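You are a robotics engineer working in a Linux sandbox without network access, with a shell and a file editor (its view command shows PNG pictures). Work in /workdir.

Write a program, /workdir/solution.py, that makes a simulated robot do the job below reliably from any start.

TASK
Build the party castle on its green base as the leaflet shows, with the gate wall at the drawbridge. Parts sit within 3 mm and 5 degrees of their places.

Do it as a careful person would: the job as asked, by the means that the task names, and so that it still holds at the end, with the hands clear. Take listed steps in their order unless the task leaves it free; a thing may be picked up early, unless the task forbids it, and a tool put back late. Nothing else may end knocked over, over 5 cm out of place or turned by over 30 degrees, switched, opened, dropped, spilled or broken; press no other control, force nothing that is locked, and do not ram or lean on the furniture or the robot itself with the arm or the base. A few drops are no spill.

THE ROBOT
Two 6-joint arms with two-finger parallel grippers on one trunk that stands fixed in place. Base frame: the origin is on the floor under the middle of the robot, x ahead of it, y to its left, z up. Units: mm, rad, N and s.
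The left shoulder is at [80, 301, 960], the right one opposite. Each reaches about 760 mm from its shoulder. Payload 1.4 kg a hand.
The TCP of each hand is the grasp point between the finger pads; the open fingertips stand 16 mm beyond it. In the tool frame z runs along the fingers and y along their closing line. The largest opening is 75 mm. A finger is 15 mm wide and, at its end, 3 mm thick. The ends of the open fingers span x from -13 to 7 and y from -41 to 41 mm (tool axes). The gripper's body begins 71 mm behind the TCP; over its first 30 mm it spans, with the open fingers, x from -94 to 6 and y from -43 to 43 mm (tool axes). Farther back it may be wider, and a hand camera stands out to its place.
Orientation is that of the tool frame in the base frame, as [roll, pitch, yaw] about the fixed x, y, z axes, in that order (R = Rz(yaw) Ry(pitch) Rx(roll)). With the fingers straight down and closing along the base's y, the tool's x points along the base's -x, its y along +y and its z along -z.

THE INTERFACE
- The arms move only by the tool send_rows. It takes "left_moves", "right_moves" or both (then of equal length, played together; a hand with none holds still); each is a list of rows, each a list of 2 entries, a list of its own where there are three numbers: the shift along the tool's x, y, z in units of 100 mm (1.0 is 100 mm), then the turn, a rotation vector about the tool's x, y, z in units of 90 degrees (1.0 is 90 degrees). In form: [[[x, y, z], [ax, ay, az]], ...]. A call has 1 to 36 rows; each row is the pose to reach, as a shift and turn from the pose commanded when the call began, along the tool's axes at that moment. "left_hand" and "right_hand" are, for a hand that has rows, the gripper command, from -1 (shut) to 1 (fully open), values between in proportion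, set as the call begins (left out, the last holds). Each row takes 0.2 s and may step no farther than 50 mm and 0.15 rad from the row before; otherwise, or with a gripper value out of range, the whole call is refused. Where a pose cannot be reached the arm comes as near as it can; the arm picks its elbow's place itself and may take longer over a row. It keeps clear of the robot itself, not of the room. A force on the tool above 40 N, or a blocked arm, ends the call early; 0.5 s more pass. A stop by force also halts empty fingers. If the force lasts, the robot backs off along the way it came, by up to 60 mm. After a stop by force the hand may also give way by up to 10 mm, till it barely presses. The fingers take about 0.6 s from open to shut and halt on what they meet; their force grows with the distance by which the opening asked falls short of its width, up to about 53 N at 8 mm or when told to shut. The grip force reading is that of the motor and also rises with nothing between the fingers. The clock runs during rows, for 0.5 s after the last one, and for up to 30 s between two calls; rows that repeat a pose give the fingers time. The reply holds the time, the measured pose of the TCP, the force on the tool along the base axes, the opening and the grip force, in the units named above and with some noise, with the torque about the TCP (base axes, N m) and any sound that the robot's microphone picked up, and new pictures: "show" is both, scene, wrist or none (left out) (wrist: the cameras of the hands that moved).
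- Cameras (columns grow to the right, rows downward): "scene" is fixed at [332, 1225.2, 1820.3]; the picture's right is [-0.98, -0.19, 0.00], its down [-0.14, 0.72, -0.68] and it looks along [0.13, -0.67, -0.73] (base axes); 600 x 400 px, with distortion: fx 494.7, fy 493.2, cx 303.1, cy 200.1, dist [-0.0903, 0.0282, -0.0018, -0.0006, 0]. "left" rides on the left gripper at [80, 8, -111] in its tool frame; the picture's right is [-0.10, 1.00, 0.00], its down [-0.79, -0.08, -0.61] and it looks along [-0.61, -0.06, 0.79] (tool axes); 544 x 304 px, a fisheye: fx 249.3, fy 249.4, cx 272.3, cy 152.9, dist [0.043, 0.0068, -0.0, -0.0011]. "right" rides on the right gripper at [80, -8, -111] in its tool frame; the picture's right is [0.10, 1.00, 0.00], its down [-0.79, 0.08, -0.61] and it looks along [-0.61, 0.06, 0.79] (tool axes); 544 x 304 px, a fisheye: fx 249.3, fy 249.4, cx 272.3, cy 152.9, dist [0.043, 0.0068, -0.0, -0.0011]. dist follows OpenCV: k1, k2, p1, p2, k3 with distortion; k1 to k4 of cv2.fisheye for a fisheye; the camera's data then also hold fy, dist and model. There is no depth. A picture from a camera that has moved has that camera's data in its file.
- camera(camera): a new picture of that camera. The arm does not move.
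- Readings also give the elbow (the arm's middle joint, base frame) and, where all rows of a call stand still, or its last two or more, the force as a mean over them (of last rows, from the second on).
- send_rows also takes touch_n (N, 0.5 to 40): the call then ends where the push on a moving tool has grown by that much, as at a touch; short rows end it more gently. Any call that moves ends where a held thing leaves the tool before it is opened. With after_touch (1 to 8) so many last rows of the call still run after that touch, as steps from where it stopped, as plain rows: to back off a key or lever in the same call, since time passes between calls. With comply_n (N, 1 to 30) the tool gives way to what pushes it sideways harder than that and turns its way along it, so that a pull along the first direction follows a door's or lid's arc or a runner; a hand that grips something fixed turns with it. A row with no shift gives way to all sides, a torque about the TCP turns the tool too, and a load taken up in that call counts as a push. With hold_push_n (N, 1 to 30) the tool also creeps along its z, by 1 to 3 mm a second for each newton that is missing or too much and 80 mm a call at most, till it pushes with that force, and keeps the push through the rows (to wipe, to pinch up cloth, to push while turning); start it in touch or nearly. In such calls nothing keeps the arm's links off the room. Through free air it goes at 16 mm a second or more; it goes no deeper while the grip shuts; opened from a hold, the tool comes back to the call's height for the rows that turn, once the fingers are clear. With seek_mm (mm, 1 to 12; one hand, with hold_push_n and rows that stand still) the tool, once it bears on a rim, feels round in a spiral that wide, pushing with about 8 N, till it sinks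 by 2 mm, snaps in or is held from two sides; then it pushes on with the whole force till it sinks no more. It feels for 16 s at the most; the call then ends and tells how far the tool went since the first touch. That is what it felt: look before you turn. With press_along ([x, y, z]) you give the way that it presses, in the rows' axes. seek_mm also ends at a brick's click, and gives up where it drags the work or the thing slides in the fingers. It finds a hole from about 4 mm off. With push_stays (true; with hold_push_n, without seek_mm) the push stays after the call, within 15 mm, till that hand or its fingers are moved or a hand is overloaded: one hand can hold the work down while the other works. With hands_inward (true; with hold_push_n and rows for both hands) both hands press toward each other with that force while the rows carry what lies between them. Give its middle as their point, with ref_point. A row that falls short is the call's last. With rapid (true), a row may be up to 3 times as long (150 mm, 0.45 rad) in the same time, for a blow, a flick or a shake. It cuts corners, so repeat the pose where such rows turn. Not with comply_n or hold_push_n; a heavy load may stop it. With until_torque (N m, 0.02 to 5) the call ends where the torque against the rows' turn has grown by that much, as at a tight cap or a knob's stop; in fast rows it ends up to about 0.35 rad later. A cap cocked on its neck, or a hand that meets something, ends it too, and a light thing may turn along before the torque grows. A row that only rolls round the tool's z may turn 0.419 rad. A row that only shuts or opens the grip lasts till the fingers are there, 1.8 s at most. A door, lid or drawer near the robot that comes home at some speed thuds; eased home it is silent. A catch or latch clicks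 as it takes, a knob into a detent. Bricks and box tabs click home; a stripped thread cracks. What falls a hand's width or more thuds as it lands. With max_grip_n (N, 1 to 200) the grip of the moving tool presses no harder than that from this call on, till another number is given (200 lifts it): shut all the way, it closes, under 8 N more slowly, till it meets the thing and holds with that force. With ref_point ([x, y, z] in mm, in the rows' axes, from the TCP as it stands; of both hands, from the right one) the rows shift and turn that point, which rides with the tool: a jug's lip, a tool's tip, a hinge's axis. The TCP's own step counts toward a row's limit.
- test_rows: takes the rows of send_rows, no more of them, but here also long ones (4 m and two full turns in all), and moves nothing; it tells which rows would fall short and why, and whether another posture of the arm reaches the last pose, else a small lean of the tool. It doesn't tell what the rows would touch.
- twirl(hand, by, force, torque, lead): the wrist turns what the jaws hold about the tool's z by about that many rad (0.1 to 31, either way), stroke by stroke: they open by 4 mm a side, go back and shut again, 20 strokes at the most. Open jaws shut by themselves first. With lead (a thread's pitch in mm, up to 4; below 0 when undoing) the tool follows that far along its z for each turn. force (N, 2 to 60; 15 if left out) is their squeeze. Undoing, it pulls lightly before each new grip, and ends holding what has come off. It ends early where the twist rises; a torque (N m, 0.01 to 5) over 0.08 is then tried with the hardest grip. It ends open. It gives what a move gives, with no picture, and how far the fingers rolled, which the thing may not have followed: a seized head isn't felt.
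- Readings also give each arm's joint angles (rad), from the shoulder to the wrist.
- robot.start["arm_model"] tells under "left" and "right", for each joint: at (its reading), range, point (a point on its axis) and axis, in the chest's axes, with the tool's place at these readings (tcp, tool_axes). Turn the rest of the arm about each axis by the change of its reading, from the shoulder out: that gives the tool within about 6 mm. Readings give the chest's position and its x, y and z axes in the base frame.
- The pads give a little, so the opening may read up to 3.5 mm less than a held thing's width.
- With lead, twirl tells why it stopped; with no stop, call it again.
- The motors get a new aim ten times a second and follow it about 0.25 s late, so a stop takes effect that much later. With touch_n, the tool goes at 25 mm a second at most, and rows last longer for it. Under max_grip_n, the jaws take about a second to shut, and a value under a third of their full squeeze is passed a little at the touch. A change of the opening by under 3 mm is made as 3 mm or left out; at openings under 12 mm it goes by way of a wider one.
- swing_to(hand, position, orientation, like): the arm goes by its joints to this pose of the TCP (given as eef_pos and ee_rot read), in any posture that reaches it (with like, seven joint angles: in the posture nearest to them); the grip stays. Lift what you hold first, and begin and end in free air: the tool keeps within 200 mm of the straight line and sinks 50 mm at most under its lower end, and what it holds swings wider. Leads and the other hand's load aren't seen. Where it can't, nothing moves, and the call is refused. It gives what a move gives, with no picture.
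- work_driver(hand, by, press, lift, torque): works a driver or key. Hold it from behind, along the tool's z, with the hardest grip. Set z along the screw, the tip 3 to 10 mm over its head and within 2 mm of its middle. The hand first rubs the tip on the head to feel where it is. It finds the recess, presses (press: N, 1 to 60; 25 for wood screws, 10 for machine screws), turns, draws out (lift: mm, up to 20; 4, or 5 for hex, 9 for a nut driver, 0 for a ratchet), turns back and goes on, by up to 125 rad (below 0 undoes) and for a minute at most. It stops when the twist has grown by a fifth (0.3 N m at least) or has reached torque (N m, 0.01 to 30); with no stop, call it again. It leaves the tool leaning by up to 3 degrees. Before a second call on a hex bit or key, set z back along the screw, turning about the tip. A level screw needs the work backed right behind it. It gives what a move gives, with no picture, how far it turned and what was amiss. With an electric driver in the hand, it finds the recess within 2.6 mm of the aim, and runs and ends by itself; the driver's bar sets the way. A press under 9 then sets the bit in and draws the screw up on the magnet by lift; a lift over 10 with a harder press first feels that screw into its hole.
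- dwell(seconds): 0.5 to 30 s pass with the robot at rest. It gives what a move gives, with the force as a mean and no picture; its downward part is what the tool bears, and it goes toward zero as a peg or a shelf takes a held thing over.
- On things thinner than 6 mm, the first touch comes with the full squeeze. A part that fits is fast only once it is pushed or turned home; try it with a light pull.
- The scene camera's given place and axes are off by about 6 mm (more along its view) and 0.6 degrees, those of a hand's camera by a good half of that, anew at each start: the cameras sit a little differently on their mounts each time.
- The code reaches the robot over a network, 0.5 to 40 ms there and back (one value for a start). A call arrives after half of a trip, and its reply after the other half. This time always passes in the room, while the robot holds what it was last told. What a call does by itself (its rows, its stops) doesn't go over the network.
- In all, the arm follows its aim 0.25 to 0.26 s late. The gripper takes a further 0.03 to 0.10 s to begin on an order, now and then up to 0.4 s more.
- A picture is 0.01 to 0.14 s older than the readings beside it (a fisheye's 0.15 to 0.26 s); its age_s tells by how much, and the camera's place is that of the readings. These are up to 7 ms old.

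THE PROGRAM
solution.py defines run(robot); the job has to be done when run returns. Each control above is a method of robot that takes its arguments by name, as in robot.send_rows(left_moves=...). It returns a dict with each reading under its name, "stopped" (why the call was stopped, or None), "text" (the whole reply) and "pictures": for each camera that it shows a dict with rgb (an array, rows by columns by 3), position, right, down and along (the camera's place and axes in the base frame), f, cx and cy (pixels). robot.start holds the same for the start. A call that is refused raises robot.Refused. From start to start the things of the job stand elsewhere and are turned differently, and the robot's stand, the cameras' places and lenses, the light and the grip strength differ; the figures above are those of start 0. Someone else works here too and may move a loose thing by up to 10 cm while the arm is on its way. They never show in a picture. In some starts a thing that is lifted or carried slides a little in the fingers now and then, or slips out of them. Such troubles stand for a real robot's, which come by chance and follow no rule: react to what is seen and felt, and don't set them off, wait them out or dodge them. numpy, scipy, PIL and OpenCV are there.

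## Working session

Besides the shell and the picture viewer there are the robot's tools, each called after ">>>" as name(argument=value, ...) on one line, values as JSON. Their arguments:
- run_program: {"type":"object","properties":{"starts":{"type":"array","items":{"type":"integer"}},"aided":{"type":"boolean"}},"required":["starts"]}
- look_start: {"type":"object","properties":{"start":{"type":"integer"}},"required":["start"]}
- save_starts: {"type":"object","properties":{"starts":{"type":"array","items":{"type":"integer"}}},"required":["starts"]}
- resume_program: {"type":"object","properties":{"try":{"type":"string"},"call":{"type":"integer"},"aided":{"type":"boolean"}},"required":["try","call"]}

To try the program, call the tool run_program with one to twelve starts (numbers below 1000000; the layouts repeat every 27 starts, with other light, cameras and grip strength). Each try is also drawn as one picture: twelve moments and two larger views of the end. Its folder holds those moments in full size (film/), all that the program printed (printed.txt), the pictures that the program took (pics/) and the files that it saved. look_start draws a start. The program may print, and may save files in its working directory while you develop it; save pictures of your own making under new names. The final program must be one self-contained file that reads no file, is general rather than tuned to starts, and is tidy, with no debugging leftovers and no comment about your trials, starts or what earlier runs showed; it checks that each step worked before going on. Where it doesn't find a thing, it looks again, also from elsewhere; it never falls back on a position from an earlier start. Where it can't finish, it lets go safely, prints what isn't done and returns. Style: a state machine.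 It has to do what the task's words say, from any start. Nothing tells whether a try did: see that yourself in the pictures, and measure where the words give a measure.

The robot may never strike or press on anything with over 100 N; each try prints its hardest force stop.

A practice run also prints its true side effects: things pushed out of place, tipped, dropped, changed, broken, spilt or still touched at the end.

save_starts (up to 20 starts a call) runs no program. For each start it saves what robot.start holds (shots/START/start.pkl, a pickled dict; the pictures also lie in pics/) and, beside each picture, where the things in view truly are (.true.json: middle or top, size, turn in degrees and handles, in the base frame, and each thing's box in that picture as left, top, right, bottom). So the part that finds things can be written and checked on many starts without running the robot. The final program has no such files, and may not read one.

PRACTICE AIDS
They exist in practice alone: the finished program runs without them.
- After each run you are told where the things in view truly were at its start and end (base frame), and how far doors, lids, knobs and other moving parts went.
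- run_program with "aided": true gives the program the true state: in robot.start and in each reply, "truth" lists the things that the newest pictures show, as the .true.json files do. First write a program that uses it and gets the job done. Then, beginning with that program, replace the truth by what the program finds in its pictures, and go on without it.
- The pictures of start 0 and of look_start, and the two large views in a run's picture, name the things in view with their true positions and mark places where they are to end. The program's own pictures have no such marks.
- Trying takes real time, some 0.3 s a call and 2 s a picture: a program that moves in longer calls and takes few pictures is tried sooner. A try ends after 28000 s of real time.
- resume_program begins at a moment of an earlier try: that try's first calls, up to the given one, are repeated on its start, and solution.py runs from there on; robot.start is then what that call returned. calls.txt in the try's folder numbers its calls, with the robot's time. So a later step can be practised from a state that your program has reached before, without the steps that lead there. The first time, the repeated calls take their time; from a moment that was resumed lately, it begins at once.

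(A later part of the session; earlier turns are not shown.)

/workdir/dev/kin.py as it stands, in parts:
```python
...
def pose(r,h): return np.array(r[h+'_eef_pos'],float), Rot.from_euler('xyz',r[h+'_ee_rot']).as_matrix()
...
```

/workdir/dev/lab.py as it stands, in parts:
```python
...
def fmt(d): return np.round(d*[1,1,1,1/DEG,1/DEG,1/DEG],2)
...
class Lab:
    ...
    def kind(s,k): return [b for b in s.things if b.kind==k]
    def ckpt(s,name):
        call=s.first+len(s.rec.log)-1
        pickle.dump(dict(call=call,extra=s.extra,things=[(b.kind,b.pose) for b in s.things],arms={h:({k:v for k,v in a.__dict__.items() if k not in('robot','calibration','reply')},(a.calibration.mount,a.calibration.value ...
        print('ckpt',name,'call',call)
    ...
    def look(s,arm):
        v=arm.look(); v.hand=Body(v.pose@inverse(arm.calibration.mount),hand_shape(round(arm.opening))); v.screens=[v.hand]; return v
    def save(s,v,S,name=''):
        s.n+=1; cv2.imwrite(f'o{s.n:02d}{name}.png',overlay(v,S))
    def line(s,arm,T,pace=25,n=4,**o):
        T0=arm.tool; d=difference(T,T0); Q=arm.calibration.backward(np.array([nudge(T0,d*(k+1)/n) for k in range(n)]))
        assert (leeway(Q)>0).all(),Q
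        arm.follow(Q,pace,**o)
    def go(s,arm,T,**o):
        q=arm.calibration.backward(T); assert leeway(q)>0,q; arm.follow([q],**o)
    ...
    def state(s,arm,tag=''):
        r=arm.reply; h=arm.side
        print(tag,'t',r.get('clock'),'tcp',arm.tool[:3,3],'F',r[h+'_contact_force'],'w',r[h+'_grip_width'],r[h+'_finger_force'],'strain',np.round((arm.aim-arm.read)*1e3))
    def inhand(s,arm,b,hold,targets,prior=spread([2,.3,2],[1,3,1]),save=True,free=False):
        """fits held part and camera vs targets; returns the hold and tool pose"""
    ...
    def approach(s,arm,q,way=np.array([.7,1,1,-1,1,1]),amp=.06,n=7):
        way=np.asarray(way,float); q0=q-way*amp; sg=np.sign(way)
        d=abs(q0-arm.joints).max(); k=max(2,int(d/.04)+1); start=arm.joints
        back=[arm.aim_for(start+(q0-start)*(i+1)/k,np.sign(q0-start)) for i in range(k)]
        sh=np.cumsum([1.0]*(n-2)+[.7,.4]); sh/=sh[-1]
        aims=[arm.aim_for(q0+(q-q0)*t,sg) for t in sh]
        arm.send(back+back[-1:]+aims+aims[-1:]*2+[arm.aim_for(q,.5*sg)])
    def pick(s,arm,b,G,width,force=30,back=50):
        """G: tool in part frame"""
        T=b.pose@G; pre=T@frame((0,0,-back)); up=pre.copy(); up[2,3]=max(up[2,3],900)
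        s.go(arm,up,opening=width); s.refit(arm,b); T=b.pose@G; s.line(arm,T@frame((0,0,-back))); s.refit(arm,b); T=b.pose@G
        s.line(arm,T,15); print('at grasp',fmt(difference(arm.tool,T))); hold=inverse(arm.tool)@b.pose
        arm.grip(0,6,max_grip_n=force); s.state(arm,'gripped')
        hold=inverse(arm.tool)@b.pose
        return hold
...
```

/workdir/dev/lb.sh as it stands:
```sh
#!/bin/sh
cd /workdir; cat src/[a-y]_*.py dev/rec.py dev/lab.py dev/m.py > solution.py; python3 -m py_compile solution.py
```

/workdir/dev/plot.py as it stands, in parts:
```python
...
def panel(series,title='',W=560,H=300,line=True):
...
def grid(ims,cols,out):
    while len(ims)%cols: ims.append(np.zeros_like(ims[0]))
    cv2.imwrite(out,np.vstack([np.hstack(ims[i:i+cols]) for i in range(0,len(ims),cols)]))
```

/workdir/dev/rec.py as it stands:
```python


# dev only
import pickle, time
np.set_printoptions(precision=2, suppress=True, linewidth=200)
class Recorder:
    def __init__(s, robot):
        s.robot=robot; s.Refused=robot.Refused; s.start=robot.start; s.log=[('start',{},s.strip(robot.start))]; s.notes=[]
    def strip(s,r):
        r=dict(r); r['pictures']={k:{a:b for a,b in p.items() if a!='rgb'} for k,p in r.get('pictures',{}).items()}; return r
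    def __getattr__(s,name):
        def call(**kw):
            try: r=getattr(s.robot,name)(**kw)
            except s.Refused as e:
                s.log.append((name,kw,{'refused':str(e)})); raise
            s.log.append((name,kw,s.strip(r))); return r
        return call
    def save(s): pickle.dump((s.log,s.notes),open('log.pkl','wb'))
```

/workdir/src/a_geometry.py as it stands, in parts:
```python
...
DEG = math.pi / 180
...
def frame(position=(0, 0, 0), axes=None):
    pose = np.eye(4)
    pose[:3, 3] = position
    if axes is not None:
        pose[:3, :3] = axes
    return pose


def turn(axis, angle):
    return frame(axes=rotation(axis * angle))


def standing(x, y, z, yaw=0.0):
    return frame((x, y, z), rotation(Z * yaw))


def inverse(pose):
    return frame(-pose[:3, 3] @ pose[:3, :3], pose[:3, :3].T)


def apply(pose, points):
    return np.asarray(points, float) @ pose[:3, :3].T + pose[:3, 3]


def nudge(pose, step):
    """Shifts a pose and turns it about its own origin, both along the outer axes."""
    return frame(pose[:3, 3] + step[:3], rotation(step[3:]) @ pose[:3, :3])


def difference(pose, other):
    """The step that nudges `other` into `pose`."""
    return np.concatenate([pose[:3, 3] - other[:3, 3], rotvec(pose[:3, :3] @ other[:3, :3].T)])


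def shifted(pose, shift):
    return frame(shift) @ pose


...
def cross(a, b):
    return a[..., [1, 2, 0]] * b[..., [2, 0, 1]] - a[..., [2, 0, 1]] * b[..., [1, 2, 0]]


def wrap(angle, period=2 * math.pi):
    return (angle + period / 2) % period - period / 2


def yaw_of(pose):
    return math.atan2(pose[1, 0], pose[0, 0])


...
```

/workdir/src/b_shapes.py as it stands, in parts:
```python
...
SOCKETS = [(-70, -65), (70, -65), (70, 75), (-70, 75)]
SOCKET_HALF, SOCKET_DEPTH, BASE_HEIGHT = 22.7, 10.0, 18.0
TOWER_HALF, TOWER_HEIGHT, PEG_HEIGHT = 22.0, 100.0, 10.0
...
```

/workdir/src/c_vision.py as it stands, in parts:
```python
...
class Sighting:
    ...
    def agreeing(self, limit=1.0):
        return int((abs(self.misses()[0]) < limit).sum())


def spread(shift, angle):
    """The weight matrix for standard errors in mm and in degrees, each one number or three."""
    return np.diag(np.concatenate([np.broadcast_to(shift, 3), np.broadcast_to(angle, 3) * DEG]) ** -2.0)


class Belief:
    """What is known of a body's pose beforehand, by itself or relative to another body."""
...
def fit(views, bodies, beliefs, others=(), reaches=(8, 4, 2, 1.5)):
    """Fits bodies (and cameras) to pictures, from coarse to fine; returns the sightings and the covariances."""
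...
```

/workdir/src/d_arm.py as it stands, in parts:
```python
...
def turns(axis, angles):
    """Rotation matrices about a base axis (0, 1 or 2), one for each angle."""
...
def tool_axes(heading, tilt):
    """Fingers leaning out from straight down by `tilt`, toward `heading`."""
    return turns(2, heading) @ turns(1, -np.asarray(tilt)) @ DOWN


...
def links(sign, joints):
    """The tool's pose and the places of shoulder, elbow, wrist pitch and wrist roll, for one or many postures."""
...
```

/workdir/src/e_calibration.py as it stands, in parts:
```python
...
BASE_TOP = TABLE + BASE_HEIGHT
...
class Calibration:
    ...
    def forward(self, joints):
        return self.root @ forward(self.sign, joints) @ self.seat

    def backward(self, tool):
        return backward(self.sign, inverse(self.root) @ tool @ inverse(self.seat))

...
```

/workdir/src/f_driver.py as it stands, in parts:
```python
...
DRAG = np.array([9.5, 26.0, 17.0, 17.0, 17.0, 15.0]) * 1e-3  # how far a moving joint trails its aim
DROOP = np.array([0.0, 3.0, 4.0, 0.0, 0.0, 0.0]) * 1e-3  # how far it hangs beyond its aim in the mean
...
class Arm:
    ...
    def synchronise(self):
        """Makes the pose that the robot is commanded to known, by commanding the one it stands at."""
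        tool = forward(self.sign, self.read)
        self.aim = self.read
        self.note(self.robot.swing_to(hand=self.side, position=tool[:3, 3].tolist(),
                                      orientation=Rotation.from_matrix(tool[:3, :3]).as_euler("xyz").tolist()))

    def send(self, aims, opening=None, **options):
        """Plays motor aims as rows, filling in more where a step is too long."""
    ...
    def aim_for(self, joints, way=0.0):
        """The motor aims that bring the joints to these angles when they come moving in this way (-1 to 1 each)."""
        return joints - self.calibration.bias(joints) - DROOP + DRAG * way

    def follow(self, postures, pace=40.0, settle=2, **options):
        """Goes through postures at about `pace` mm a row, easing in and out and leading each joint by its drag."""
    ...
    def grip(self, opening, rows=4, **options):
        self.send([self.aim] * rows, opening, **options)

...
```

>>> resume_program(try="013_start2", call=62)

```text
start 2: the program ran to its end; ended at 239 s after 55 calls; force stops 0; side effects: castle tower1 is still touched; picture: runs/014_start2/film.png
truly, at the start (base frame, mm): castle base middle [379.0, 66.0, 739.0], turned -167.0 degrees; castle tower middle [398.0, 470.0, 794.0], turned 98.0 degrees; castle wall middle [412.0, -201.0, 770.0], turned -87.0 degrees; tower roof middle [260.0, 456.0, 766.0], turned 92.0 degrees; castle flag middle [287.0, 263.0, 769.0], turned -90.0 degrees; castle tower middle [447.0, 370.0, 794.0], turned -128.0 degrees; castle wall middle [288.0, -208.0, 770.0], turned -87.0 degrees; tower roof middle [224.0, -200.0, 763.0], turned 97.0 degrees; castle flag middle [349.0, 263.0, 769.0], turned -90.0 degrees; castle tower middle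 [568.0, 514.0, 785.0], turned 75.0 degrees; castle wall middle [474.0, -198.0, 770.0], turned -87.0 degrees; tower roof middle [329.0, -354.0, 766.0], turned 102.0 degrees; castle flag middle [411.0, 263.0, 769.0], turned -90.0 degrees; castle tower middle [326.0, 553.0, 785.0], turned -63.0 degrees; gate wall middle [350.0, -205.0, 778.0], turned -87.0 degrees; tower roof middle [226.0, 262.0, 763.0], turned -55.0 degrees
truly, at the end (base frame, mm): castle base middle [380.0, 65.0, 739.0], turned -167.0 degrees; castle tower middle [398.0, 470.0, 794.0], turned 98.0 degrees; castle wall middle [412.0, -201.0, 770.0], turned -87.0 degrees; tower roof middle [260.0, 456.0, 766.0], turned 92.0 degrees; castle flag middle [287.0, 263.0, 769.0], turned -90.0 degrees; castle tower middle [464.0, 5.0, 833.0], turned 101.0 degrees; castle wall middle [288.0, -208.0, 770.0], turned -87.0 degrees; tower roof middle [224.0, -200.0, 763.0], turned 97.0 degrees; castle flag middle [349.0, 263.0, 769.0], turned -90.0 degrees; castle tower middle [568.0, 514.0, 785.0], turned 75.0 degrees; castle wall middle [474.0, -198.0, 770.0], turned -87.0 degrees; tower roof middle [329.0, -354.0, 766.0], turned 102.0 degrees; castle flag middle [411.0, 263.0, 769.0], turned -90.0 degrees; castle tower middle [326.0, 553.0, 785.0], turned -63.0 degrees; gate wall middle [350.0, -205.0, 778.0], turned -87.0 degrees; tower roof middle [226.0, 262.0, 763.0], turned -55.0 degrees
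0 hover [-2.6  -1.3   0.21 -1.09 -0.31  0.67]
  plain [-2.8, 2.2, 4.8]
   -> [-2.63 -1.68 -0.55 -0.23  0.51 -0.04] [(222, 235), (155, 155)] [379.79  61.04]
1 hover [-1.17 -0.59  5.42  0.59 -0.08  0.55]
  SEEK None ['clock: 144.7', 'the left tool went since the first touch: [0.4, 0.6, -0.4]'] [-9.4, 4.4, 7.9]
   -> [ 0.73 -1.36 -8.2  -0.32 -0.8   0.92] [(192, 201), (147, 153)] [380.05  60.99]
2 hover [ 0.2   2.05  4.12  0.42  0.35 -0.48]
  plain [3.4, -2.7, 3.6]
   -> [ 0.76 -0.27 -8.26 -0.3   0.12  0.48] [(187, 198), (141, 151)] [380.21  61.06]
3 hover [ 1.46  4.65  4.37  0.87 -0.04 -0.16]
  SEEK None ['clock: 174.8', 'the left tool went since the first touch: [-2.0, -1.5, -2.2]'] [2.8, -5.8, 8.9]
   -> [ 6.78 -3.11 -1.93 -2.16 -4.18 -0.97] [(182, 218), (141, 150)] [380.51  61.2 ]
4 hover [-1.21  7.05  4.57  2.61  0.91  0.39]
  plain [4.0, -2.7, 3.8]
   -> [-1.94  7.49 -0.58  0.96  0.28  0.39] [(208, 229), (138, 138)] [380.67  61.03]
5 hover [-3.22  0.7  -0.4   0.64  1.16  0.63]
  SEEK stopped in row 5 (left hand): it sank and bears again, or is held from two sides; the commanded pose is now the measured one ['clock: 190.5', 'the left tool went since the first touch: [-0.2, 0.2, -6.4]', 'stopped in row 5 (left hand): it sank and bears again, or is held from two sides; the commanded pose is now the measured one'] [-0.3, 0.4, 2.0]
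   -> [ 0.45 -0.98 -8.01  0.09  0.35  0.59] [(181, 204), (144, 148)] [380.72  61.15]
6 hover [ 1.67  2.31  3.85  0.77 -0.12 -0.02]
  plain [-0.5, 0.7, 3.9]
   -> [-0.12 -0.21 -8.2   0.09  0.45  0.92] [(182, 197), (137, 148)] [380.66  61.01]
7 hover [-1.01  1.69  1.89  0.43  0.22 -0.4 ]
  SEEK None ['clock: 219.7', 'the left tool went since the first touch: [-0.8, -1.6, -1.1]'] [1.8, -0.1, 9.1]
   -> [ 4.07 -1.84 -0.93  0.7  -1.75 -1.49] [(219, 228), (147, 147)] [380.59  60.82]
8 hover [-1.47  2.85  2.41  0.64  0.59  0.64]
  plain [-2.3, 1.9, 4.8]
   -> [-0.2  -2.17 -1.48  0.81  0.76  0.2 ] [(185, 227), (132, 145)] [380.69  60.77]
9 hover [-2.72  7.73  3.12  3.4   0.93 -0.04]
  SEEK None ['clock: 235.7', 'the left tool went since the first touch: [1.8, -11.2, -5.5]'] [4.0, -4.7, 8.0]
   -> [  1.24 -10.75  -6.61  -1.61   0.44  -0.85] [(134, 220), (109, 139)] [380.94  60.97]
```

```bash
cd /workdir; cat > dev/m.py <<'E'


def run(robot):
    lab=Lab(robot,load='013_start2/held'); L=lab.L
    a0=L.aim.copy(); sg=np.array([1,1,1,-1,1,1.]); band=DRAG
    prof={'A':[-.06,-.06]+list(-.06*(1-np.cumsum([1.0]*5+[.7,.4])/6.1))+[0,0],
          'B':[-.07,-.07,-.047,-.023,0,0,0],
          'C':[-.07,-.07,-.07,0,0,0],
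          'D':[-.05,-.05,-.05,0,0,0],
          'E':None,
          'F':[-.07,-.07,-.07,-.035,0,-.02,-.02]}
    try:
        for k,p in prof.items():
            for d in list(np.arange(24)*.0018)+[.01]*5:
                a=a0+sg*d
                if k=='E': aims=[a+sg*s*band*f for s,f in zip([-1,1]*7,np.linspace(2.6,.4,12))]+[a]
                elif k=='F': aims=[a+sg*x for x in p]
                else: aims=[a+sg*x for x in p]+[a-sg*.5*band]
                L.send(aims); lab.rec.notes.append((k,d,(L.read-a)*sg))
    finally: lab.rec.save()
E
dev/lb.sh; cat dev/plot.py
```

```text
import numpy as np, cv2
COL=[(255,0,0),(0,160,0),(0,0,255),(200,0,200),(0,150,200),(0,0,0)]
def panel(series,title='',W=560,H=300,line=True):
    im=np.full((H,W,3),255,np.uint8)
    xs=np.concatenate([s[0] for s in series]);ys=np.concatenate([s[1] for s in series])
    x0,x1,y0,y1=xs.min(),xs.max()+1e-9,ys.min(),ys.max()+1e-9
    f=lambda x,y:(int(40+(x-x0)/(x1-x0)*(W-50)),int(H-20-(y-y0)/(y1-y0)*(H-40)))
    for y in np.linspace(y0,y1,5):
        cv2.line(im,f(x0,y),f(x1,y),(220,220,220));cv2.putText(im,'%.1f'%y,(0,f(x0,y)[1]+4),0,.4,(0,0,0))
    for x in np.linspace(x0,x1,5): cv2.putText(im,'%.1f'%x,(f(x,y0)[0]-20,H-4),0,.4,(0,0,0))
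    for k,(x,y) in enumerate(series):
        P=[f(a,b) for a,b in zip(x,y)]
        for i,p in enumerate(P):
            cv2.circle(im,p,2,COL[k%6],-1)
            if i and line: cv2.line(im,P[i-1],p,COL[k%6])
    cv2.putText(im,title,(45,14),0,.5,(0,0,0));return im
def grid(ims,cols,out):
    while len(ims)%cols: ims.append(np.zeros_like(ims[0]))
    cv2.imwrite(out,np.vstack([np.hstack(ims[i:i+cols]) for i in range(0,len(ims),cols)]))
```

>>> resume_program(try="013_start2", call=62)

```text
start 2: the program ran to its end; ended at 576 s after 174 calls; force stops 0; side effects: castle tower1 is still touched; picture: runs/015_start2/film.png
truly, at the start (base frame, mm): castle base middle [379.0, 66.0, 739.0], turned -167.0 degrees; castle tower middle [398.0, 470.0, 794.0], turned 98.0 degrees; castle wall middle [412.0, -201.0, 770.0], turned -87.0 degrees; tower roof middle [260.0, 456.0, 766.0], turned 92.0 degrees; castle flag middle [287.0, 263.0, 769.0], turned -90.0 degrees; castle tower middle [447.0, 370.0, 794.0], turned -128.0 degrees; castle wall middle [288.0, -208.0, 770.0], turned -87.0 degrees; tower roof middle [224.0, -200.0, 763.0], turned 97.0 degrees; castle flag middle [349.0, 263.0, 769.0], turned -90.0 degrees; castle tower middle [568.0, 514.0, 785.0], turned 75.0 degrees; castle wall middle [474.0, -198.0, 770.0], turned -87.0 degrees; tower roof middle [329.0, -354.0, 766.0], turned 102.0 degrees; castle flag middle [411.0, 263.0, 769.0], turned -90.0 degrees; castle tower middle [326.0, 553.0, 785.0], turned -63.0 degrees; gate wall middle [350.0, -205.0, 778.0], turned -87.0 degrees; tower roof middle [226.0, 262.0, 763.0], turned -55.0 degrees
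truly, at the end (base frame, mm): castle base middle [379.0, 66.0, 739.0], turned -167.0 degrees; castle tower middle [398.0, 470.0, 794.0], turned 98.0 degrees; castle wall middle [412.0, -201.0, 770.0], turned -87.0 degrees; tower roof middle [260.0, 456.0, 766.0], turned 92.0 degrees; castle flag middle [287.0, 263.0, 769.0], turned -90.0 degrees; castle tower middle [457.0, 5.0, 880.0], turned 100.0 degrees; castle wall middle [288.0, -208.0, 770.0], turned -87.0 degrees; tower roof middle [224.0, -200.0, 763.0], turned 97.0 degrees; castle flag middle [349.0, 263.0, 769.0], turned -90.0 degrees; castle tower middle [568.0, 514.0, 785.0], turned 75.0 degrees; castle wall middle [474.0, -198.0, 770.0], turned -87.0 degrees; tower roof middle [329.0, -354.0, 766.0], turned 102.0 degrees; castle flag middle [411.0, 263.0, 769.0], turned -90.0 degrees; castle tower middle [326.0, 553.0, 785.0], turned -63.0 degrees; gate wall middle [350.0, -205.0, 778.0], turned -87.0 degrees; tower roof middle [226.0, 262.0, 763.0], turned -55.0 degrees
```

```bash
cd /workdir/dev; cat > p1.py <<'E'
from lib import *
from plot import *
log,N=pickle.load(open(f'../runs/{sys.argv[1]}/log.pkl','rb'))
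K=list(dict.fromkeys(n[0] for n in N));ims=[]
for j in range(6):
    ser=[]
    for k in K:
        d=np.array([n[1] for n in N if n[0]==k])*1e3;e=np.array([n[2][j] for n in N if n[0]==k])*1e3
        ser.append((d[:24],e[:24]));print('J%d'%(j+1),k,'mean %.1f sd %.2f rep %.2f'%(e[:24].mean(),e[:24].std(),e[24:].std()),end=' | ')
    print();ims.append(panel(ser,'J%d'%(j+1),W=520,H=330))
grid(ims,3,'../viz/a.png')
E
python3 p1.py 015_start2
```

```text
J1 A mean -7.6 sd 0.97 rep 0.60 | J1 B mean -5.6 sd 1.25 rep 0.91 | J1 C mean -3.9 sd 1.14 rep 1.17 | J1 D mean -4.8 sd 1.40 rep 1.75 | J1 E mean -3.1 sd 0.88 rep 0.67 | J1 F mean -18.4 sd 1.62 rep 0.51 | 
J2 A mean -19.3 sd 3.08 rep 1.32 | J2 B mean -24.9 sd 4.44 rep 6.44 | J2 C mean -29.6 sd 5.41 rep 2.74 | J2 D mean -34.2 sd 3.58 rep 2.19 | J2 E mean -15.1 sd 2.44 rep 3.10 | J2 F mean -55.2 sd 3.63 rep 3.80 | 
J3 A mean 0.2 sd 6.28 rep 2.71 | J3 B mean 15.1 sd 8.57 rep 10.99 | J3 C mean 28.9 sd 8.25 rep 4.51 | J3 D mean 38.6 sd 7.62 rep 4.24 | J3 E mean 67.8 sd 4.06 rep 3.12 | J3 F mean 57.7 sd 5.67 rep 4.89 | 
J4 A mean -13.6 sd 4.05 rep 0.95 | J4 B mean -4.8 sd 5.44 rep 5.52 | J4 C mean 3.7 sd 5.38 rep 3.34 | J4 D mean 11.3 sd 4.74 rep 2.02 | J4 E mean 36.0 sd 3.58 rep 3.21 | J4 F mean 15.4 sd 3.20 rep 3.01 | 
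J5 A mean -11.3 sd 1.68 rep 1.15 | J5 B mean -11.4 sd 1.73 rep 2.15 | J5 C mean -12.8 sd 1.64 rep 2.09 | J5 D mean -13.8 sd 2.09 rep 1.97 | J5 E mean -1.6 sd 1.54 rep 0.69 | J5 F mean -29.7 sd 1.13 rep 1.38 | 
J6 A mean -11.8 sd 1.57 rep 0.49 | J6 B mean -10.3 sd 1.45 rep 1.41 | J6 C mean -9.6 sd 1.97 rep 1.39 | J6 D mean -9.4 sd 2.11 rep 2.09 | J6 E mean 0.3 sd 1.40 rep 1.80 | J6 F mean -24.8 sd 1.59 rep 1.12 | 
```

View /workdir/viz/a.png

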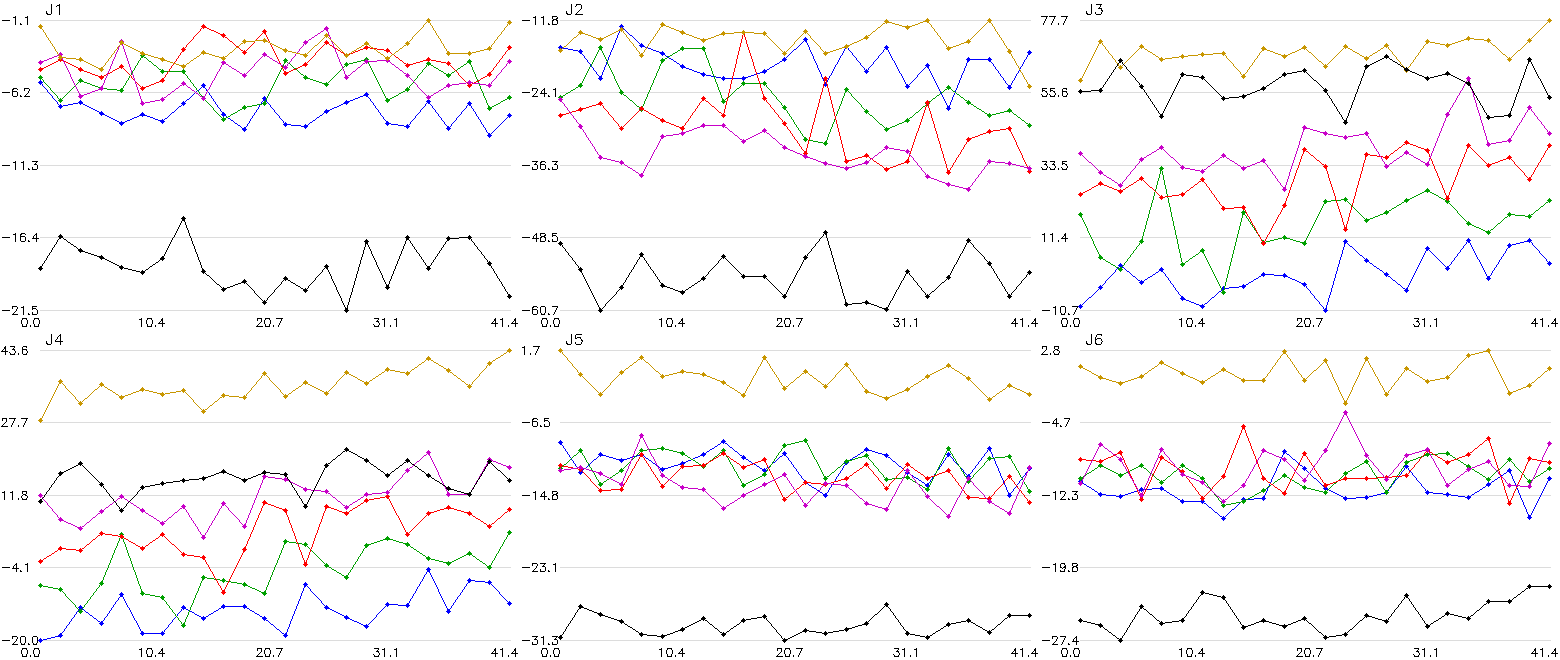

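```bash
cd /workdir/dev; cat > p2.py <<'E'
from lib import *
from plot import *
log,N=pickle.load(open(f'../runs/015_start2/log.pkl','rb'))
d=pickle.load(open('../runs/013_start2/held.pkl','rb'));a0=d['arms']['left'][0]['aim'];sg=np.array([1,1,1,-1,1,1.])
E=[];J=[];F=[]
for (k,dd,e),(n,kw,r) in zip(N,log[1:]):
    a=a0+sg*dd;q=np.array(r['left_joint angles']);T=frame(r['left_eef_pos'],Rotation.from_euler('xyz',r['left_ee_rot']).as_matrix())
    E.append(difference(T,forward(1,a))*[1,1,1,1e3,1e3,1e3]);J.append(e*1e3);F.append(r['left_contact_force'])
E=np.array(E);J=np.array(J);x=np.arange(len(E));F=np.array(F)
print(log[5][1],log[5][2]['text'][:330])
grid([panel([(x,E[:,i]) for i in range(3)],'xyz',W=760,H=400),panel([(x,E[:,i]) for i in range(3,6)],'rot',W=760,H=400),panel([(x,J[:,i]) for i in range(1,4)],'J2-4',W=760,H=400),panel([(x,F[:,i]) for i in range(3)],'F',W=760,H=400)],2,'../viz/a.png')
E
python3 p2.py
```

```text
{'left_moves': [[[0.015308872982154186, 0.15061101045671024, -0.3710744852978564], [-0.010285903000405666, -0.04092607612685167, 0.007856872738164796]], [[0.015308872982154186, 0.15061101045671024, -0.3710744852978564], [-0.010285903000405666, -0.04092607612685167, 0.007856872738164796]], [[0.01469042623807468, 0.12534204160070034, -0.29369604126371995], [-0.007715700789502119, -0.03249857726656381, 0.005675604956437356]], [[0.014921941237291776, 0.09898043278859461, -0.21669465674787944], [-0.005297575697659667, -0.024028753883118665, 0.0035828270649130574]], [[0.016021116459286305, 0.07155152317910676, -0.14009806420882798], [-0.00303239796290183, -0.015519406522892843, 0.0015787265689192122]], [[0.01800498688324012, 0.04308138740043489, -0.0639336941662168], [-0.0009209918755653552, -0.006973353805624852, -0.00033651626426792436]], [[0.020889907023570232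, 0.013596814909528234, 0.011771336837811078], [0.0010358646014757055, 0.0016065682379958768, -0.0021627285199193264]], [[0.02345388881844542, -0.007631285692726237, 0.06447719193970784], [0.002313313639839151, 0.0076311389120081044, -0.003388015004779208]], [[0.02512269777207848, -0.019975067981762323, 0.09448436960942445], [0.003009030567365449, 0.011080196295570369, -0.0040685344480666215]], [[0.02512269777207848, -0.019975067981762323, 0.09448436960942445], [0.003009030567365449, 0.011080196295570369, -0.0040685344480666215]], [[0.02512269777207848, -0.019975067981762323, 0.09448436960942445], [0.003009030567365449, 0.011080196295570369, -0.0040685344480666215]], [[0.0006132738267979221, -0.005487654649637079, 0.013809162294434145], [0.00033935027243487694, 0.0015708342690623608, -0.00032583851266908764]]]} clock: 131.6
left_eef_pos: [462.4, 4.1, 919.9]
left_ee_rot: [3.122, 0.339, 1.719]
left_contact_force: [-3.8, 3.1, -1.9]
left_torque: [-0.03, 0.0, -0.05]
left_grip_width: 43.7
left_finger_force: 30.5
left_joint angles: [0.618, 0.85, 0.0, 0.846, 1.192, 1.342, -0.771]
left_elbow: [237.9, 173.0, 1134.2]
right_eef_pos: [313.2, -349.1
```

View /workdir/viz/a.png

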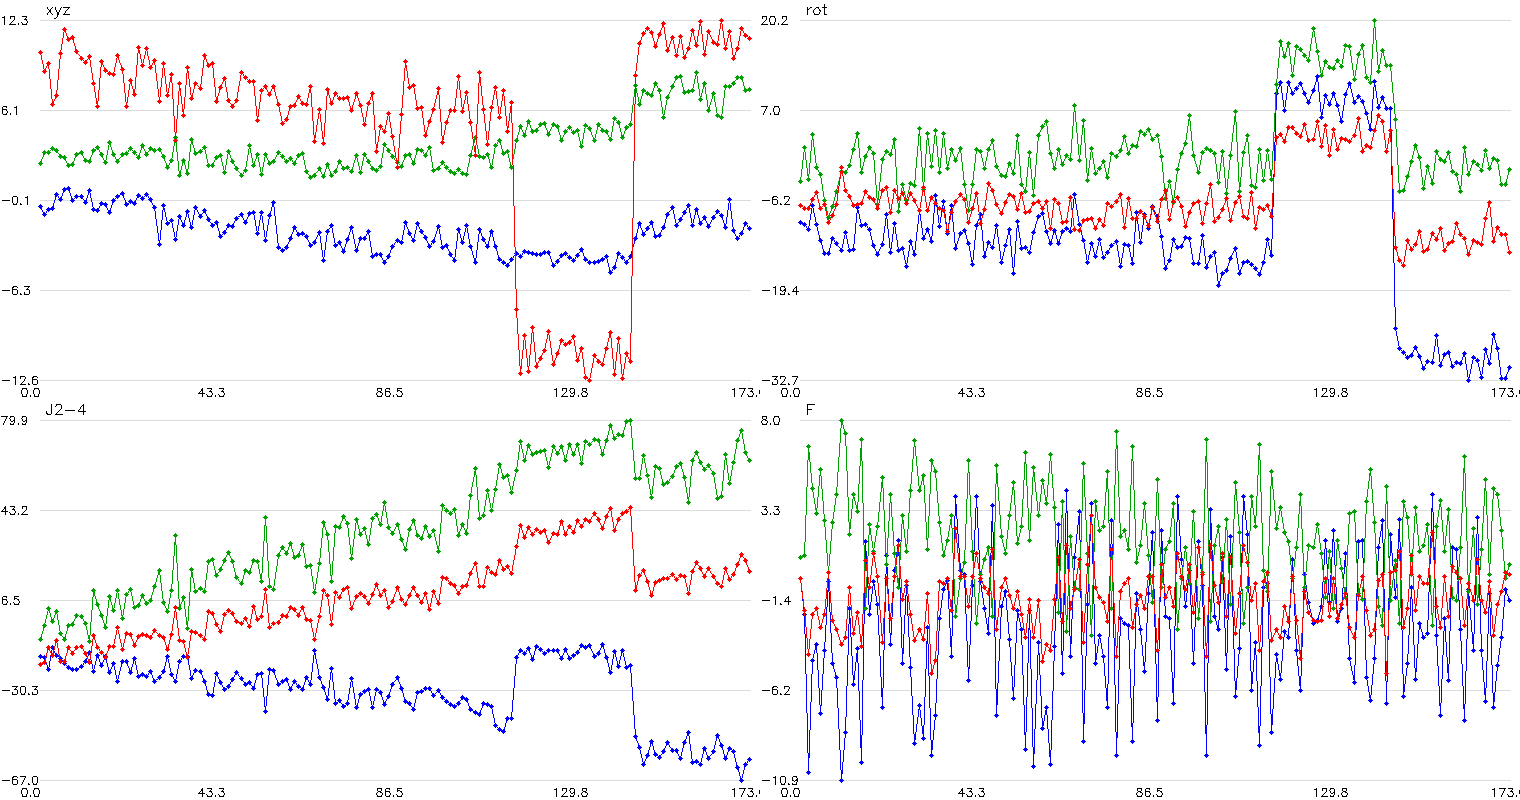

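```bash
cd /workdir; cat >> dev/lab.py <<'E'
    def dither(s,arm,q,mask=np.array([1,0,1,1,1,1.]),n=10,top=2.4,lift=.03):
        sg=np.array([1,1,1,-1,1,1.])*mask; a=arm.aim_for(q); up=np.array([0,1.,0,0,0,0])
        j2=[-lift-.026]*3+list(np.linspace(-lift+.026,.026,n-3))
        aims=[a+sg*x*DRAG*f+up*j for x,f,j in zip([-1,1]*9,np.linspace(top,.5,n),j2)]
        arm.send(aims+[a+up*.026,a+up*.013])
    def crossing(s,arm,pose,level):
        """pose after turning about J2 so that its origin is at this level; and the angle"""
        q=arm.joints; root=arm.calibration.root; sh=apply(root,links(arm.sign,q)[1][0]); ax=root[:3,:3]@turns(2,-arm.sign*q[0])[:,1]; a=0
        for _ in range(3):
            P=frame(sh)@turn(ax,a)@frame(-sh)@pose; a+=(level-P[2,3])/cross(ax,P[:3,3]-sh)[2]
        return frame(sh)@turn(ax,a)@frame(-sh)@pose,a
    def lower(s,arm,angle,rows=4):
        a=arm.aim.copy(); up=np.array([0,1.,0,0,0,0]); a[1]=arm.read[1]-DROOP[1]
        arm.send([a+up*(.026+angle*(k+1)/rows) for k in range(rows)]+[a+up*(.026+angle),a+up*(.013+angle)])
E
cat > dev/m.py <<'E'


def run(robot):
    lab=Lab(robot,load='013_start2/held'); L=lab.L; t=lab.kind('tower')[2]; hold=lab.extra['hold']; rel=inverse(lab.base.pose)@lab.extra['goal']
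    def see(save=False):
        nonlocal hold
        hold,tool=lab.inhand(L,t,hold,[lab.base],spread([.5,.3,.5],[.5,.5,.5]),save=save)
    try:
        goal=shifted(lab.base.pose@rel,(0,0,5)); L.synchronise()
        for mode in 'dw':
          corr=np.zeros(6)
          for it in range(9):
            q=L.calibration.backward(nudge(goal,corr)@inverse(hold))-[0,.035,0,0,0,0]
            lab.dither(L,q) if mode=='d' else lab.approach(L,q)
            see(); P,a=lab.crossing(L,t.pose,goal[2,3]); e=difference(P,goal); h=t.pose[2,3]-goal[2,3]; r0=L.read
            s=''
            if it%2==0:
                lab.lower(L,a); see(); P,a=lab.crossing(L,t.pose,goal[2,3]); s=f'after: {fmt(difference(P,goal)-e)} h {t.pose[2,3]-goal[2,3]:.1f} dq {np.round((L.read-r0)*1e3)}'
            print(mode,it,fmt(e),'h %.1f'%h,s)
            corr-=e/min(it+1,3)
    finally: lab.rec.save()
E
dev/lb.sh
```

```text
(no output)
```

>>> resume_program(try="013_start2", call=62)

```text
start 2: the program ran to its end; ended at 195 s after 57 calls; force stops 0; side effects: castle tower1 is still touched; picture: runs/016_start2/film.png
truly, at the start (base frame, mm): castle base middle [379.0, 66.0, 739.0], turned -167.0 degrees; castle tower middle [398.0, 470.0, 794.0], turned 98.0 degrees; castle wall middle [412.0, -201.0, 770.0], turned -87.0 degrees; tower roof middle [260.0, 456.0, 766.0], turned 92.0 degrees; castle flag middle [287.0, 263.0, 769.0], turned -90.0 degrees; castle tower middle [447.0, 370.0, 794.0], turned -128.0 degrees; castle wall middle [288.0, -208.0, 770.0], turned -87.0 degrees; tower roof middle [224.0, -200.0, 763.0], turned 97.0 degrees; castle flag middle [349.0, 263.0, 769.0], turned -90.0 degrees; castle tower middle [568.0, 514.0, 785.0],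 turned 75.0 degrees; castle wall middle [474.0, -198.0, 770.0], turned -87.0 degrees; tower roof middle [329.0, -354.0, 766.0], turned 102.0 degrees; castle flag middle [411.0, 263.0, 769.0], turned -90.0 degrees; castle tower middle [326.0, 553.0, 785.0], turned -63.0 degrees; gate wall middle [350.0, -205.0, 778.0], turned -87.0 degrees; tower roof middle [226.0, 262.0, 763.0], turned -55.0 degrees
truly, at the end (base frame, mm): castle base middle [379.0, 66.0, 739.0], turned -167.0 degrees; castle tower middle [398.0, 470.0, 794.0], turned 98.0 degrees; castle wall middle [412.0, -201.0, 770.0], turned -87.0 degrees; tower roof middle [260.0, 456.0, 766.0], turned 92.0 degrees; castle flag middle [287.0, 263.0, 769.0], turned -90.0 degrees; castle tower middle [462.0, 9.0, 806.0], turned 101.0 degrees; castle wall middle [288.0, -208.0, 770.0], turned -87.0 degrees; tower roof middle [224.0, -200.0, 763.0], turned 97.0 degrees; castle flag middle [349.0, 263.0, 769.0], turned -90.0 degrees; castle tower middle [568.0, 514.0, 785.0], turned 75.0 degrees; castle wall middle [474.0, -198.0, 770.0], turned -87.0 degrees; tower roof middle [329.0, -354.0, 766.0], turned 102.0 degrees; castle flag middle [411.0, 263.0, 769.0], turned -90.0 degrees; castle tower middle [326.0, 553.0, 785.0], turned -63.0 degrees; gate wall middle [350.0, -205.0, 778.0], turned -87.0 degrees; tower roof middle [226.0, 262.0, 763.0], turned -55.0 degrees
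d 0 [-0.23  0.41  0.    0.09 -0.54 -0.5 ] h 12.8 after: [ 0.76 -0.39 -0.   -0.11 -0.32  0.31] h -3.2 dq [-0. 34. -8.  3.  1.  0.]
d 1 [ 1.11 -1.    0.   -0.09  0.35  0.7 ] h 14.4 
d 2 [ 0.5  -0.42  0.   -0.08  0.34  0.19] h 16.2 after: [-0.05 -0.34  0.   -0.07 -0.06  0.37] h -3.3 dq [-1. 41. -1.  1.  0. -0.]
d 3 [-0.18  0.16 -0.   -0.08  0.17  0.24] h 13.4 
d 4 [ 0.2   0.5   0.    0.04  0.29 -0.  ] h 14.1 after: [ 0.27 -0.73 -0.   -1.05 -0.34  0.45] h -3.7 dq [-1. 35. -1.  0. -0. -1.]
d 5 [ 1.01  0.15 -0.   -0.03 -0.01 -0.02] h 14.8 
d 6 [-0.55 -0.42  0.    0.12  0.13 -0.33] h 14.5 after: [-0.19 -0.25 -0.   -0.11 -0.06  0.01] h -3.9 dq [-0. 38. -0.  1.  0.  0.]
d 7 [-0.46  0.64  0.    0.12  0.33 -0.1 ] h 16.4 
d 8 [-0.17  0.08  0.    0.04  0.04  0.23] h 13.0 after: [ 0.29 -0.33  0.    0.03  0.    0.01] h -2.1 dq [ 0. 34. -0.  0.  0.  0.]
w 0 [ 0.77  1.11  0.    0.34 -0.21  0.55] h 13.0 after: [-0.   -0.45 -0.   -0.23 -0.13  0.27] h -0.8 dq [ 1. 29. -1. -0. -0. -0.]
w 1 [-0.21  0.74  0.    0.22 -0.    0.12] h 13.7 
w 2 [ 1.61 -1.41  0.   -0.32 -0.21 -0.29] h 13.2 after: [-0.21 -0.22  0.    0.09 -0.06  0.16] h -2.5 dq [ 1. 32. -1.  1. -0.  1.]
w 3 [-1.77  0.09 -0.    0.18  0.38 -0.14] h 13.8 
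w 4 [ 0.06 -0.5  -0.   -0.08  0.19  0.05] h 13.5 after: [ 0.08  0.06  0.    0.05 -0.21  0.37] h -1.9 dq [ 1. 31.  1. -2.  1.  0.]
w 5 [ 0.32  0.51  0.    0.22 -0.02  0.24] h 12.7 
w 6 [ 0.99 -0.84  0.   -0.31  0.01 -0.15] h 12.0 after: [-0.18 -0.34  0.   -0.05 -0.1  -0.17] h -3.4 dq [ 1. 27.  7. -6. -0.  0.]
w 7 [ 0.19 -0.4   0.   -0.52 -0.32 -0.34] h 10.3 
w 8 [-0.75  0.18  0.    0.12 -0.14 -0.55] h 9.7 after: [-0.18 -0.25  0.   -0.15 -0.08 -0.32] h -2.6 dq [-1. 26. -2.  2. -1. -0.]
```

```bash
cd /workdir; cat >> dev/lab.py <<'E'
    def place(s,arm,b,hold,anchor,rel,mouth,targets,tol=.5,tries=8,width=70,hp=spread([.5,.3,.5],[.5,.5,.5]),yawtol=.7,free_yaw=False,release=True):
        """rel: seated pose in anchor frame; mouth: height of the mouth above the seat"""
        def see(save=False):
            nonlocal hold
            v=s.look(arm); m=arm.calibration.mount; b.pose=v.hand.pose@hold; R=np.kron(np.eye(2),v.hand.pose[:3,:3])
            B=[Belief(v,spread(3,.7)),Belief(b,R@hp@R.T,inverse(m)@hold,v),Belief(s.base,spread([1,1,.05],[.05,.05,.4]))]+[Belief(x,spread([.4,.4,.2],[.4,.4,.6]),inverse(s.base.pose)@x.pose,s.base) for x in targets]
            S,C=fit([v],[b,s.base]+targets,B,s.things,reaches=(10,5,2.5,1.5))
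            if save: s.save(v,S)
            hold=m@inverse(v.pose)@b.pose; s.last=[(x.agreeing(),len(x.points)) for x in S]
        def goal():
            g=anchor()@rel
            if free_yaw: g=standing(*g[:3,3],yaw_of(rel))
            return g
        corr=np.zeros(6); n=0
        for it in range(tries):
            g=shifted(goal(),(0,0,mouth)); q=arm.calibration.backward(nudge(g,corr)@inverse(hold))-[0,.03,0,0,0,0]
            s.dither(arm,q); see(it==0); g=shifted(goal(),(0,0,mouth)); P,a=s.crossing(arm,b.pose,g[2,3]); e=difference(P,g); n+=1
            corr-=e/min(n,3); ok=abs(e[:2]).max()<tol and abs(e[5])<yawtol*DEG
            print(' ',it,fmt(e),'h %.1f'%(b.pose[2,3]-g[2,3]),s.last)
            if ok:
                s.lower(arm,a+.008); see(True); print('    entered?',fmt(difference(b.pose,g)),arm.reply[arm.side+'_contact_force'])
                if b.pose[2,3]<g[2,3]-2: break
        else: return hold
        T=shifted(goal(),(0,0,-3))@inverse(hold); T=nudge(arm.tool,difference(T,b.pose@inverse(hold)))
        s.line(arm,T,10); see(True); print('    seated?',fmt(difference(b.pose,goal())),arm.reply[arm.side+'_contact_force'],s.last)
        if release:
            arm.grip(width,4); s.line(arm,arm.tool@frame((0,0,-50)),20); b.pose=goal()
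            v=s.look(arm); S,C=fit([v],[b,s.base]+targets,[Belief(v,spread(3,.7)),Belief(b,spread(2,3))],s.things,reaches=(10,5,2.5,1.5)); s.save(v,S)
            print('    released',fmt(difference(b.pose,goal())),[(x.agreeing(),len(x.points)) for x in S])
        return hold
    def carry(s,arm,b,G,hold,goal,high=905,prior=spread([3,.5,3],[2,4,2])):
        s.line(arm,shifted(arm.tool,(0,0,high-b.pose[2,3])),25); s.state(arm,'lifted')
        hold=hold.copy(); hold[1,3]=inverse(G)[1,3]; hold,tool=s.inhand(arm,b,hold,[],prior); print(s.last,fmt(difference(hold,inverse(G))))
        s.go(arm,shifted(goal,(0,0,high-goal[2,3]))@inverse(hold)); return hold
E
cat > dev/m.py <<'E'


def run(robot):
    lab=Lab(robot,load='013_start2/held'); L=lab.L; T=lab.kind('tower'); hold=lab.extra['hold']; base=lab.base
    rel=shifted(inverse(base.pose)@lab.extra['goal'],(0,0,-8))
    try:
        L.synchronise(); lab.line(L,shifted(base.pose@rel,(0,0,40))@inverse(hold))
        lab.place(L,T[2],hold,lambda:base.pose,rel,8,[],width=62)
        lab.line(L,shifted(L.tool,(0,0,50))); done=[T[2]]
        for t,i,tilt in [(T[1],2,15),(T[0],0,15)]:
            k=min(range(4),key=lambda k:abs(wrap(yaw_of(t.pose)+k*math.pi/2-math.atan2(t.pose[1,3]-300,t.pose[0,3]-60)))); t.pose=t.pose@turn(Z,k*math.pi/2)
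            G=frame((0,0,84),tool_axes(0,tilt*DEG)); hold=lab.pick(L,t,G,68)
            p=apply(base.pose,(*SOCKETS[i],-8)); k=min(range(4),key=lambda k:abs(wrap(yaw_of(base.pose)+k*math.pi/2-math.atan2(p[1]-300,p[0]-60))))
            rel=standing(*SOCKETS[i],-8,k*math.pi/2); hold=lab.carry(L,t,G,hold,base.pose@rel,865)
            lab.line(L,shifted(base.pose@rel,(0,0,40))@inverse(hold))
            lab.place(L,t,hold,lambda:base.pose,rel,8,done,width=62); lab.line(L,shifted(L.tool,(0,0,50))); done.append(t)
        L.follow([lab.extra['lefthome']]); lab.ckpt('towers')
    finally: lab.rec.save()
E
sed -i 's/22.7, 10.0, 18.0/22.7, 8.0, 18.0/' src/b_shapes.py; dev/lb.sh
```

```text
(no output)
```

>>> resume_program(try="013_start2", call=62)

```text
start 2: the program ran to its end; ended at 256 s after 93 calls; force stops 0; side effects: none; picture: runs/017_start2/film.png
truly, at the start (base frame, mm): castle base middle [379.0, 66.0, 739.0], turned -167.0 degrees; castle tower middle [398.0, 470.0, 794.0], turned 98.0 degrees; castle wall middle [412.0, -201.0, 770.0], turned -87.0 degrees; tower roof middle [260.0, 456.0, 766.0], turned 92.0 degrees; castle flag middle [287.0, 263.0, 769.0], turned -90.0 degrees; castle tower middle [447.0, 370.0, 794.0], turned -128.0 degrees; castle wall middle [288.0, -208.0, 770.0], turned -87.0 degrees; tower roof middle [224.0, -200.0, 763.0], turned 97.0 degrees; castle flag middle [349.0, 263.0, 769.0], turned -90.0 degrees; castle tower middle [568.0, 514.0, 785.0], turned 75.0 degrees; castle wall middle [474.0, -198.0, 770.0], turned -87.0 degrees; tower roof middle [329.0, -354.0, 766.0], turned 102.0 degrees; castle flag middle [411.0, 263.0, 769.0], turned -90.0 degrees; castle tower middle [326.0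, 553.0, 785.0], turned -63.0 degrees; gate wall middle [350.0, -205.0, 778.0], turned -87.0 degrees; tower roof middle [226.0, 262.0, 763.0], turned -55.0 degrees
truly, at the end (base frame, mm): castle base middle [379.0, 66.0, 739.0], turned -167.0 degrees; castle tower middle [328.0, -23.0, 795.0], turned 13.0 degrees; castle wall middle [412.0, -201.0, 770.0], turned -87.0 degrees; tower roof middle [260.0, 456.0, 766.0], turned 92.0 degrees; castle flag middle [287.0, 263.0, 769.0], turned -90.0 degrees; castle tower middle [464.0, 8.0, 795.0], turned 102.0 degrees; castle wall middle [288.0, -208.0, 770.0], turned -87.0 degrees; tower roof middle [224.0, -200.0, 763.0], turned 97.0 degrees; castle flag middle [349.0, 263.0, 769.0], turned -90.0 degrees; castle tower middle [568.0, 514.0, 785.0], turned 75.0 degrees; castle wall middle [474.0, -198.0, 770.0], turned -87.0 degrees; tower roof middle [329.0, -354.0, 766.0], turned 102.0 degrees; castle flag middle [411.0, 263.0, 769.0], turned -90.0 degrees; castle tower middle [432.0, 145.0, 795.0], turned -77.0 degrees; gate wall middle [350.0, -205.0, 778.0], turned -87.0 degrees; tower roof middle [226.0, 262.0, 763.0], turned -55.0 degrees
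': array([-0.65, -0.05,  0.1 ,  0.03,  0.07, -0.17]), 'n': [(218, 235)]} [-1.22 -0.05 -0.8   0.18 -0.19  0.1 ]
  0 [-1.22  2.4   0.    0.55 -0.03  0.04] h 6.0 [(222, 235), (74, 90), (290, 311)]
  1 [ 1.89 -2.12  0.   -0.31  0.23 -0.12] h 11.5 [(220, 235), (76, 93), (293, 312)]
  2 [ 1.68 -0.24  0.   -0.22  0.08 -0.01] h 10.6 [(217, 235), (76, 94), (292, 312)]
  3 [ 0.68 -0.04  0.   -0.05  0.27  0.04] h 10.3 [(219, 231), (74, 92), (294, 312)]
  4 [ 0.65 -0.41 -0.   -0.04  0.13  0.06] h 9.8 [(216, 227), (74, 92), (292, 312)]
  5 [ 0.27 -0.35  0.   -0.05  0.18 -0.03] h 10.5 [(221, 227), (73, 92), (295, 312)]
    entered? [-0.29 -0.54 -6.03  0.04  0.23 -0.02] [-1.3, 1.1, 0.6]
    seated? [ 0.42 -0.79 -0.36 -0.    0.08 -0.06] [-0.3, -0.4, 4.0] [(190, 211), (68, 93), (294, 307)]
    released [ 0.29 -0.84 -0.47 -0.07  0.18 -0.64] [(215, 227), (62, 90), (296, 317)]
refit tower [331.05 547.92 728.35] 26.9 253 253
refit tower [331.63 548.49 728.46] 26.9 251 251
at grasp [-0.51 -2.41 -3.04 -0.39  0.37  0.1 ]
gripped t 210.3 tcp [330.99 546.27 809.42] F [-2.6, -2.0, 0.7] w 43.7 30.7 strain [-1.  5. -1. -9.  2.  3.]
lifted t 212.8 tcp [331.95 544.4  945.75] F [-1.8, -1.5, -3.7] w 43.7 31.0 strain [ -0. -20.  -9.   4.   2.  -4.]
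{'cam': array([ 0.,  0.,  0.,  0., -0.,  0.]), 'hold': array([-0.99,  0.64, -0.4 , -0.35,  0.06, -0.09]), 'n': [(224, 229)]} [-3.97  0.64 -2.77 -0.51 -0.45  0.06]
  0 [-3.64  1.51  0.    0.1   0.6   0.31] h 8.9 [(224, 234), (90, 107), (290, 307), (0, 0)]
  1 [ 1.35 -0.69  0.   -0.21 -0.2  -0.2 ] h 8.2 [(222, 234), (96, 114), (291, 307), (0, 0)]
  2 [ 2.11 -0.91  0.   -0.12 -0.2  -0.14] h 10.6 [(225, 234), (95, 115), (292, 307), (0, 0)]
  3 [ 1.14 -0.52  0.   -0.01 -0.08 -0.09] h 10.2 [(223, 234), (94, 115), (289, 307), (0, 0)]
  4 [ 0.61 -0.75  0.   -0.08 -0.16 -0.08] h 9.7 [(226, 234), (95, 115), (291, 307), (0, 0)]
  5 [ 0.08  0.03 -0.    0.08  0.05 -0.29] h 7.8 [(227, 232), (92, 110), (295, 307), (0, 0)]
    entered? [ 0.1  -0.06 -1.79  0.18 -0.1  -0.19] [-4.2, 2.7, -0.1]
  6 [ 0.62 -1.02  0.   -0.06 -0.02 -0.29] h 8.3 [(228, 234), (94, 113), (292, 307), (0, 0)]
  7 [ 0.06  0.34  0.    0.09 -0.1   0.23] h 9.5 [(225, 234), (95, 112), (290, 307), (0, 0)]
    entered? [-0.16  0.42 -4.55  0.28  0.11  0.29] [-4.7, 2.3, -0.4]
    seated? [-0.02  0.24 -0.3   0.12  0.07  0.07] [1.2, 0.1, 3.8] [(192, 210), (90, 120), (292, 305), (0, 0)]
    released [-0.09  0.15 -0.21  0.19  0.17 -0.11] [(219, 229), (81, 109), (290, 314), (0, 0)]
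ckpt towers call 155
```

```bash
cd /workdir; cat > dev/m.py <<'E'


def run(robot):
    lab=Lab(robot,load='017_start2/towers'); R=lab.R; T=lab.kind('tower'); base=lab.base; A,C,D=T[0],T[1],T[2]; W=lab.kind('wall')
    def between(a,b):
        def f():
            p,q=apply(a.pose,(0,0,100)),apply(b.pose,(0,0,100)); m=(p+q)/2
            return standing(m[0],m[1],BASE_TOP,math.atan2(*(q-p)[1::-1]))
        return f
    try:
        R.synchronise()
        w=W[0]; w.pose=w.pose@turn(Z,math.pi); G=frame((0,0,52),tool_axes(0,10*DEG))
        hold=lab.pick(R,w,G,30,force=25,back=45); f=between(C,D)
        hold=lab.carry(R,w,G,hold,f(),875); lab.ckpt('w1')
        lab.place(R,w,hold,f,np.eye(4),92,[C,D],tol=.6,width=25,yawtol=.5); lab.line(R,shifted(R.tool,(0,0,70)))
        w=W[2]; G=frame((0,0,70),tool_axes(math.pi/2,30*DEG)); 
        lab.line(R,shifted(R.tool,(0,0,20)))
        G=frame((0,0,55),tool_axes(math.pi/2,30*DEG))@frame((-5.8,0,-16))@frame((0,0,0)); G=frame((0,0,55.5),tool_axes(math.pi/2,30*DEG))@frame((-6.15,0,-16))
        hold=lab.pick(R,w,G,57,force=25,back=45); f=between(A,D)
        hold=lab.carry(R,w,G,hold,f(),875); lab.ckpt('w2')
        lab.place(R,w,hold,f,np.eye(4),92,[A,D],tol=.6,width=56,yawtol=.5); lab.line(R,shifted(R.tool,(0,0,70)))
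        R.follow([lab.extra['righthome']]); lab.ckpt('walls')
    finally: lab.rec.save()
E
dev/lb.sh
```

```text
(no output)
```

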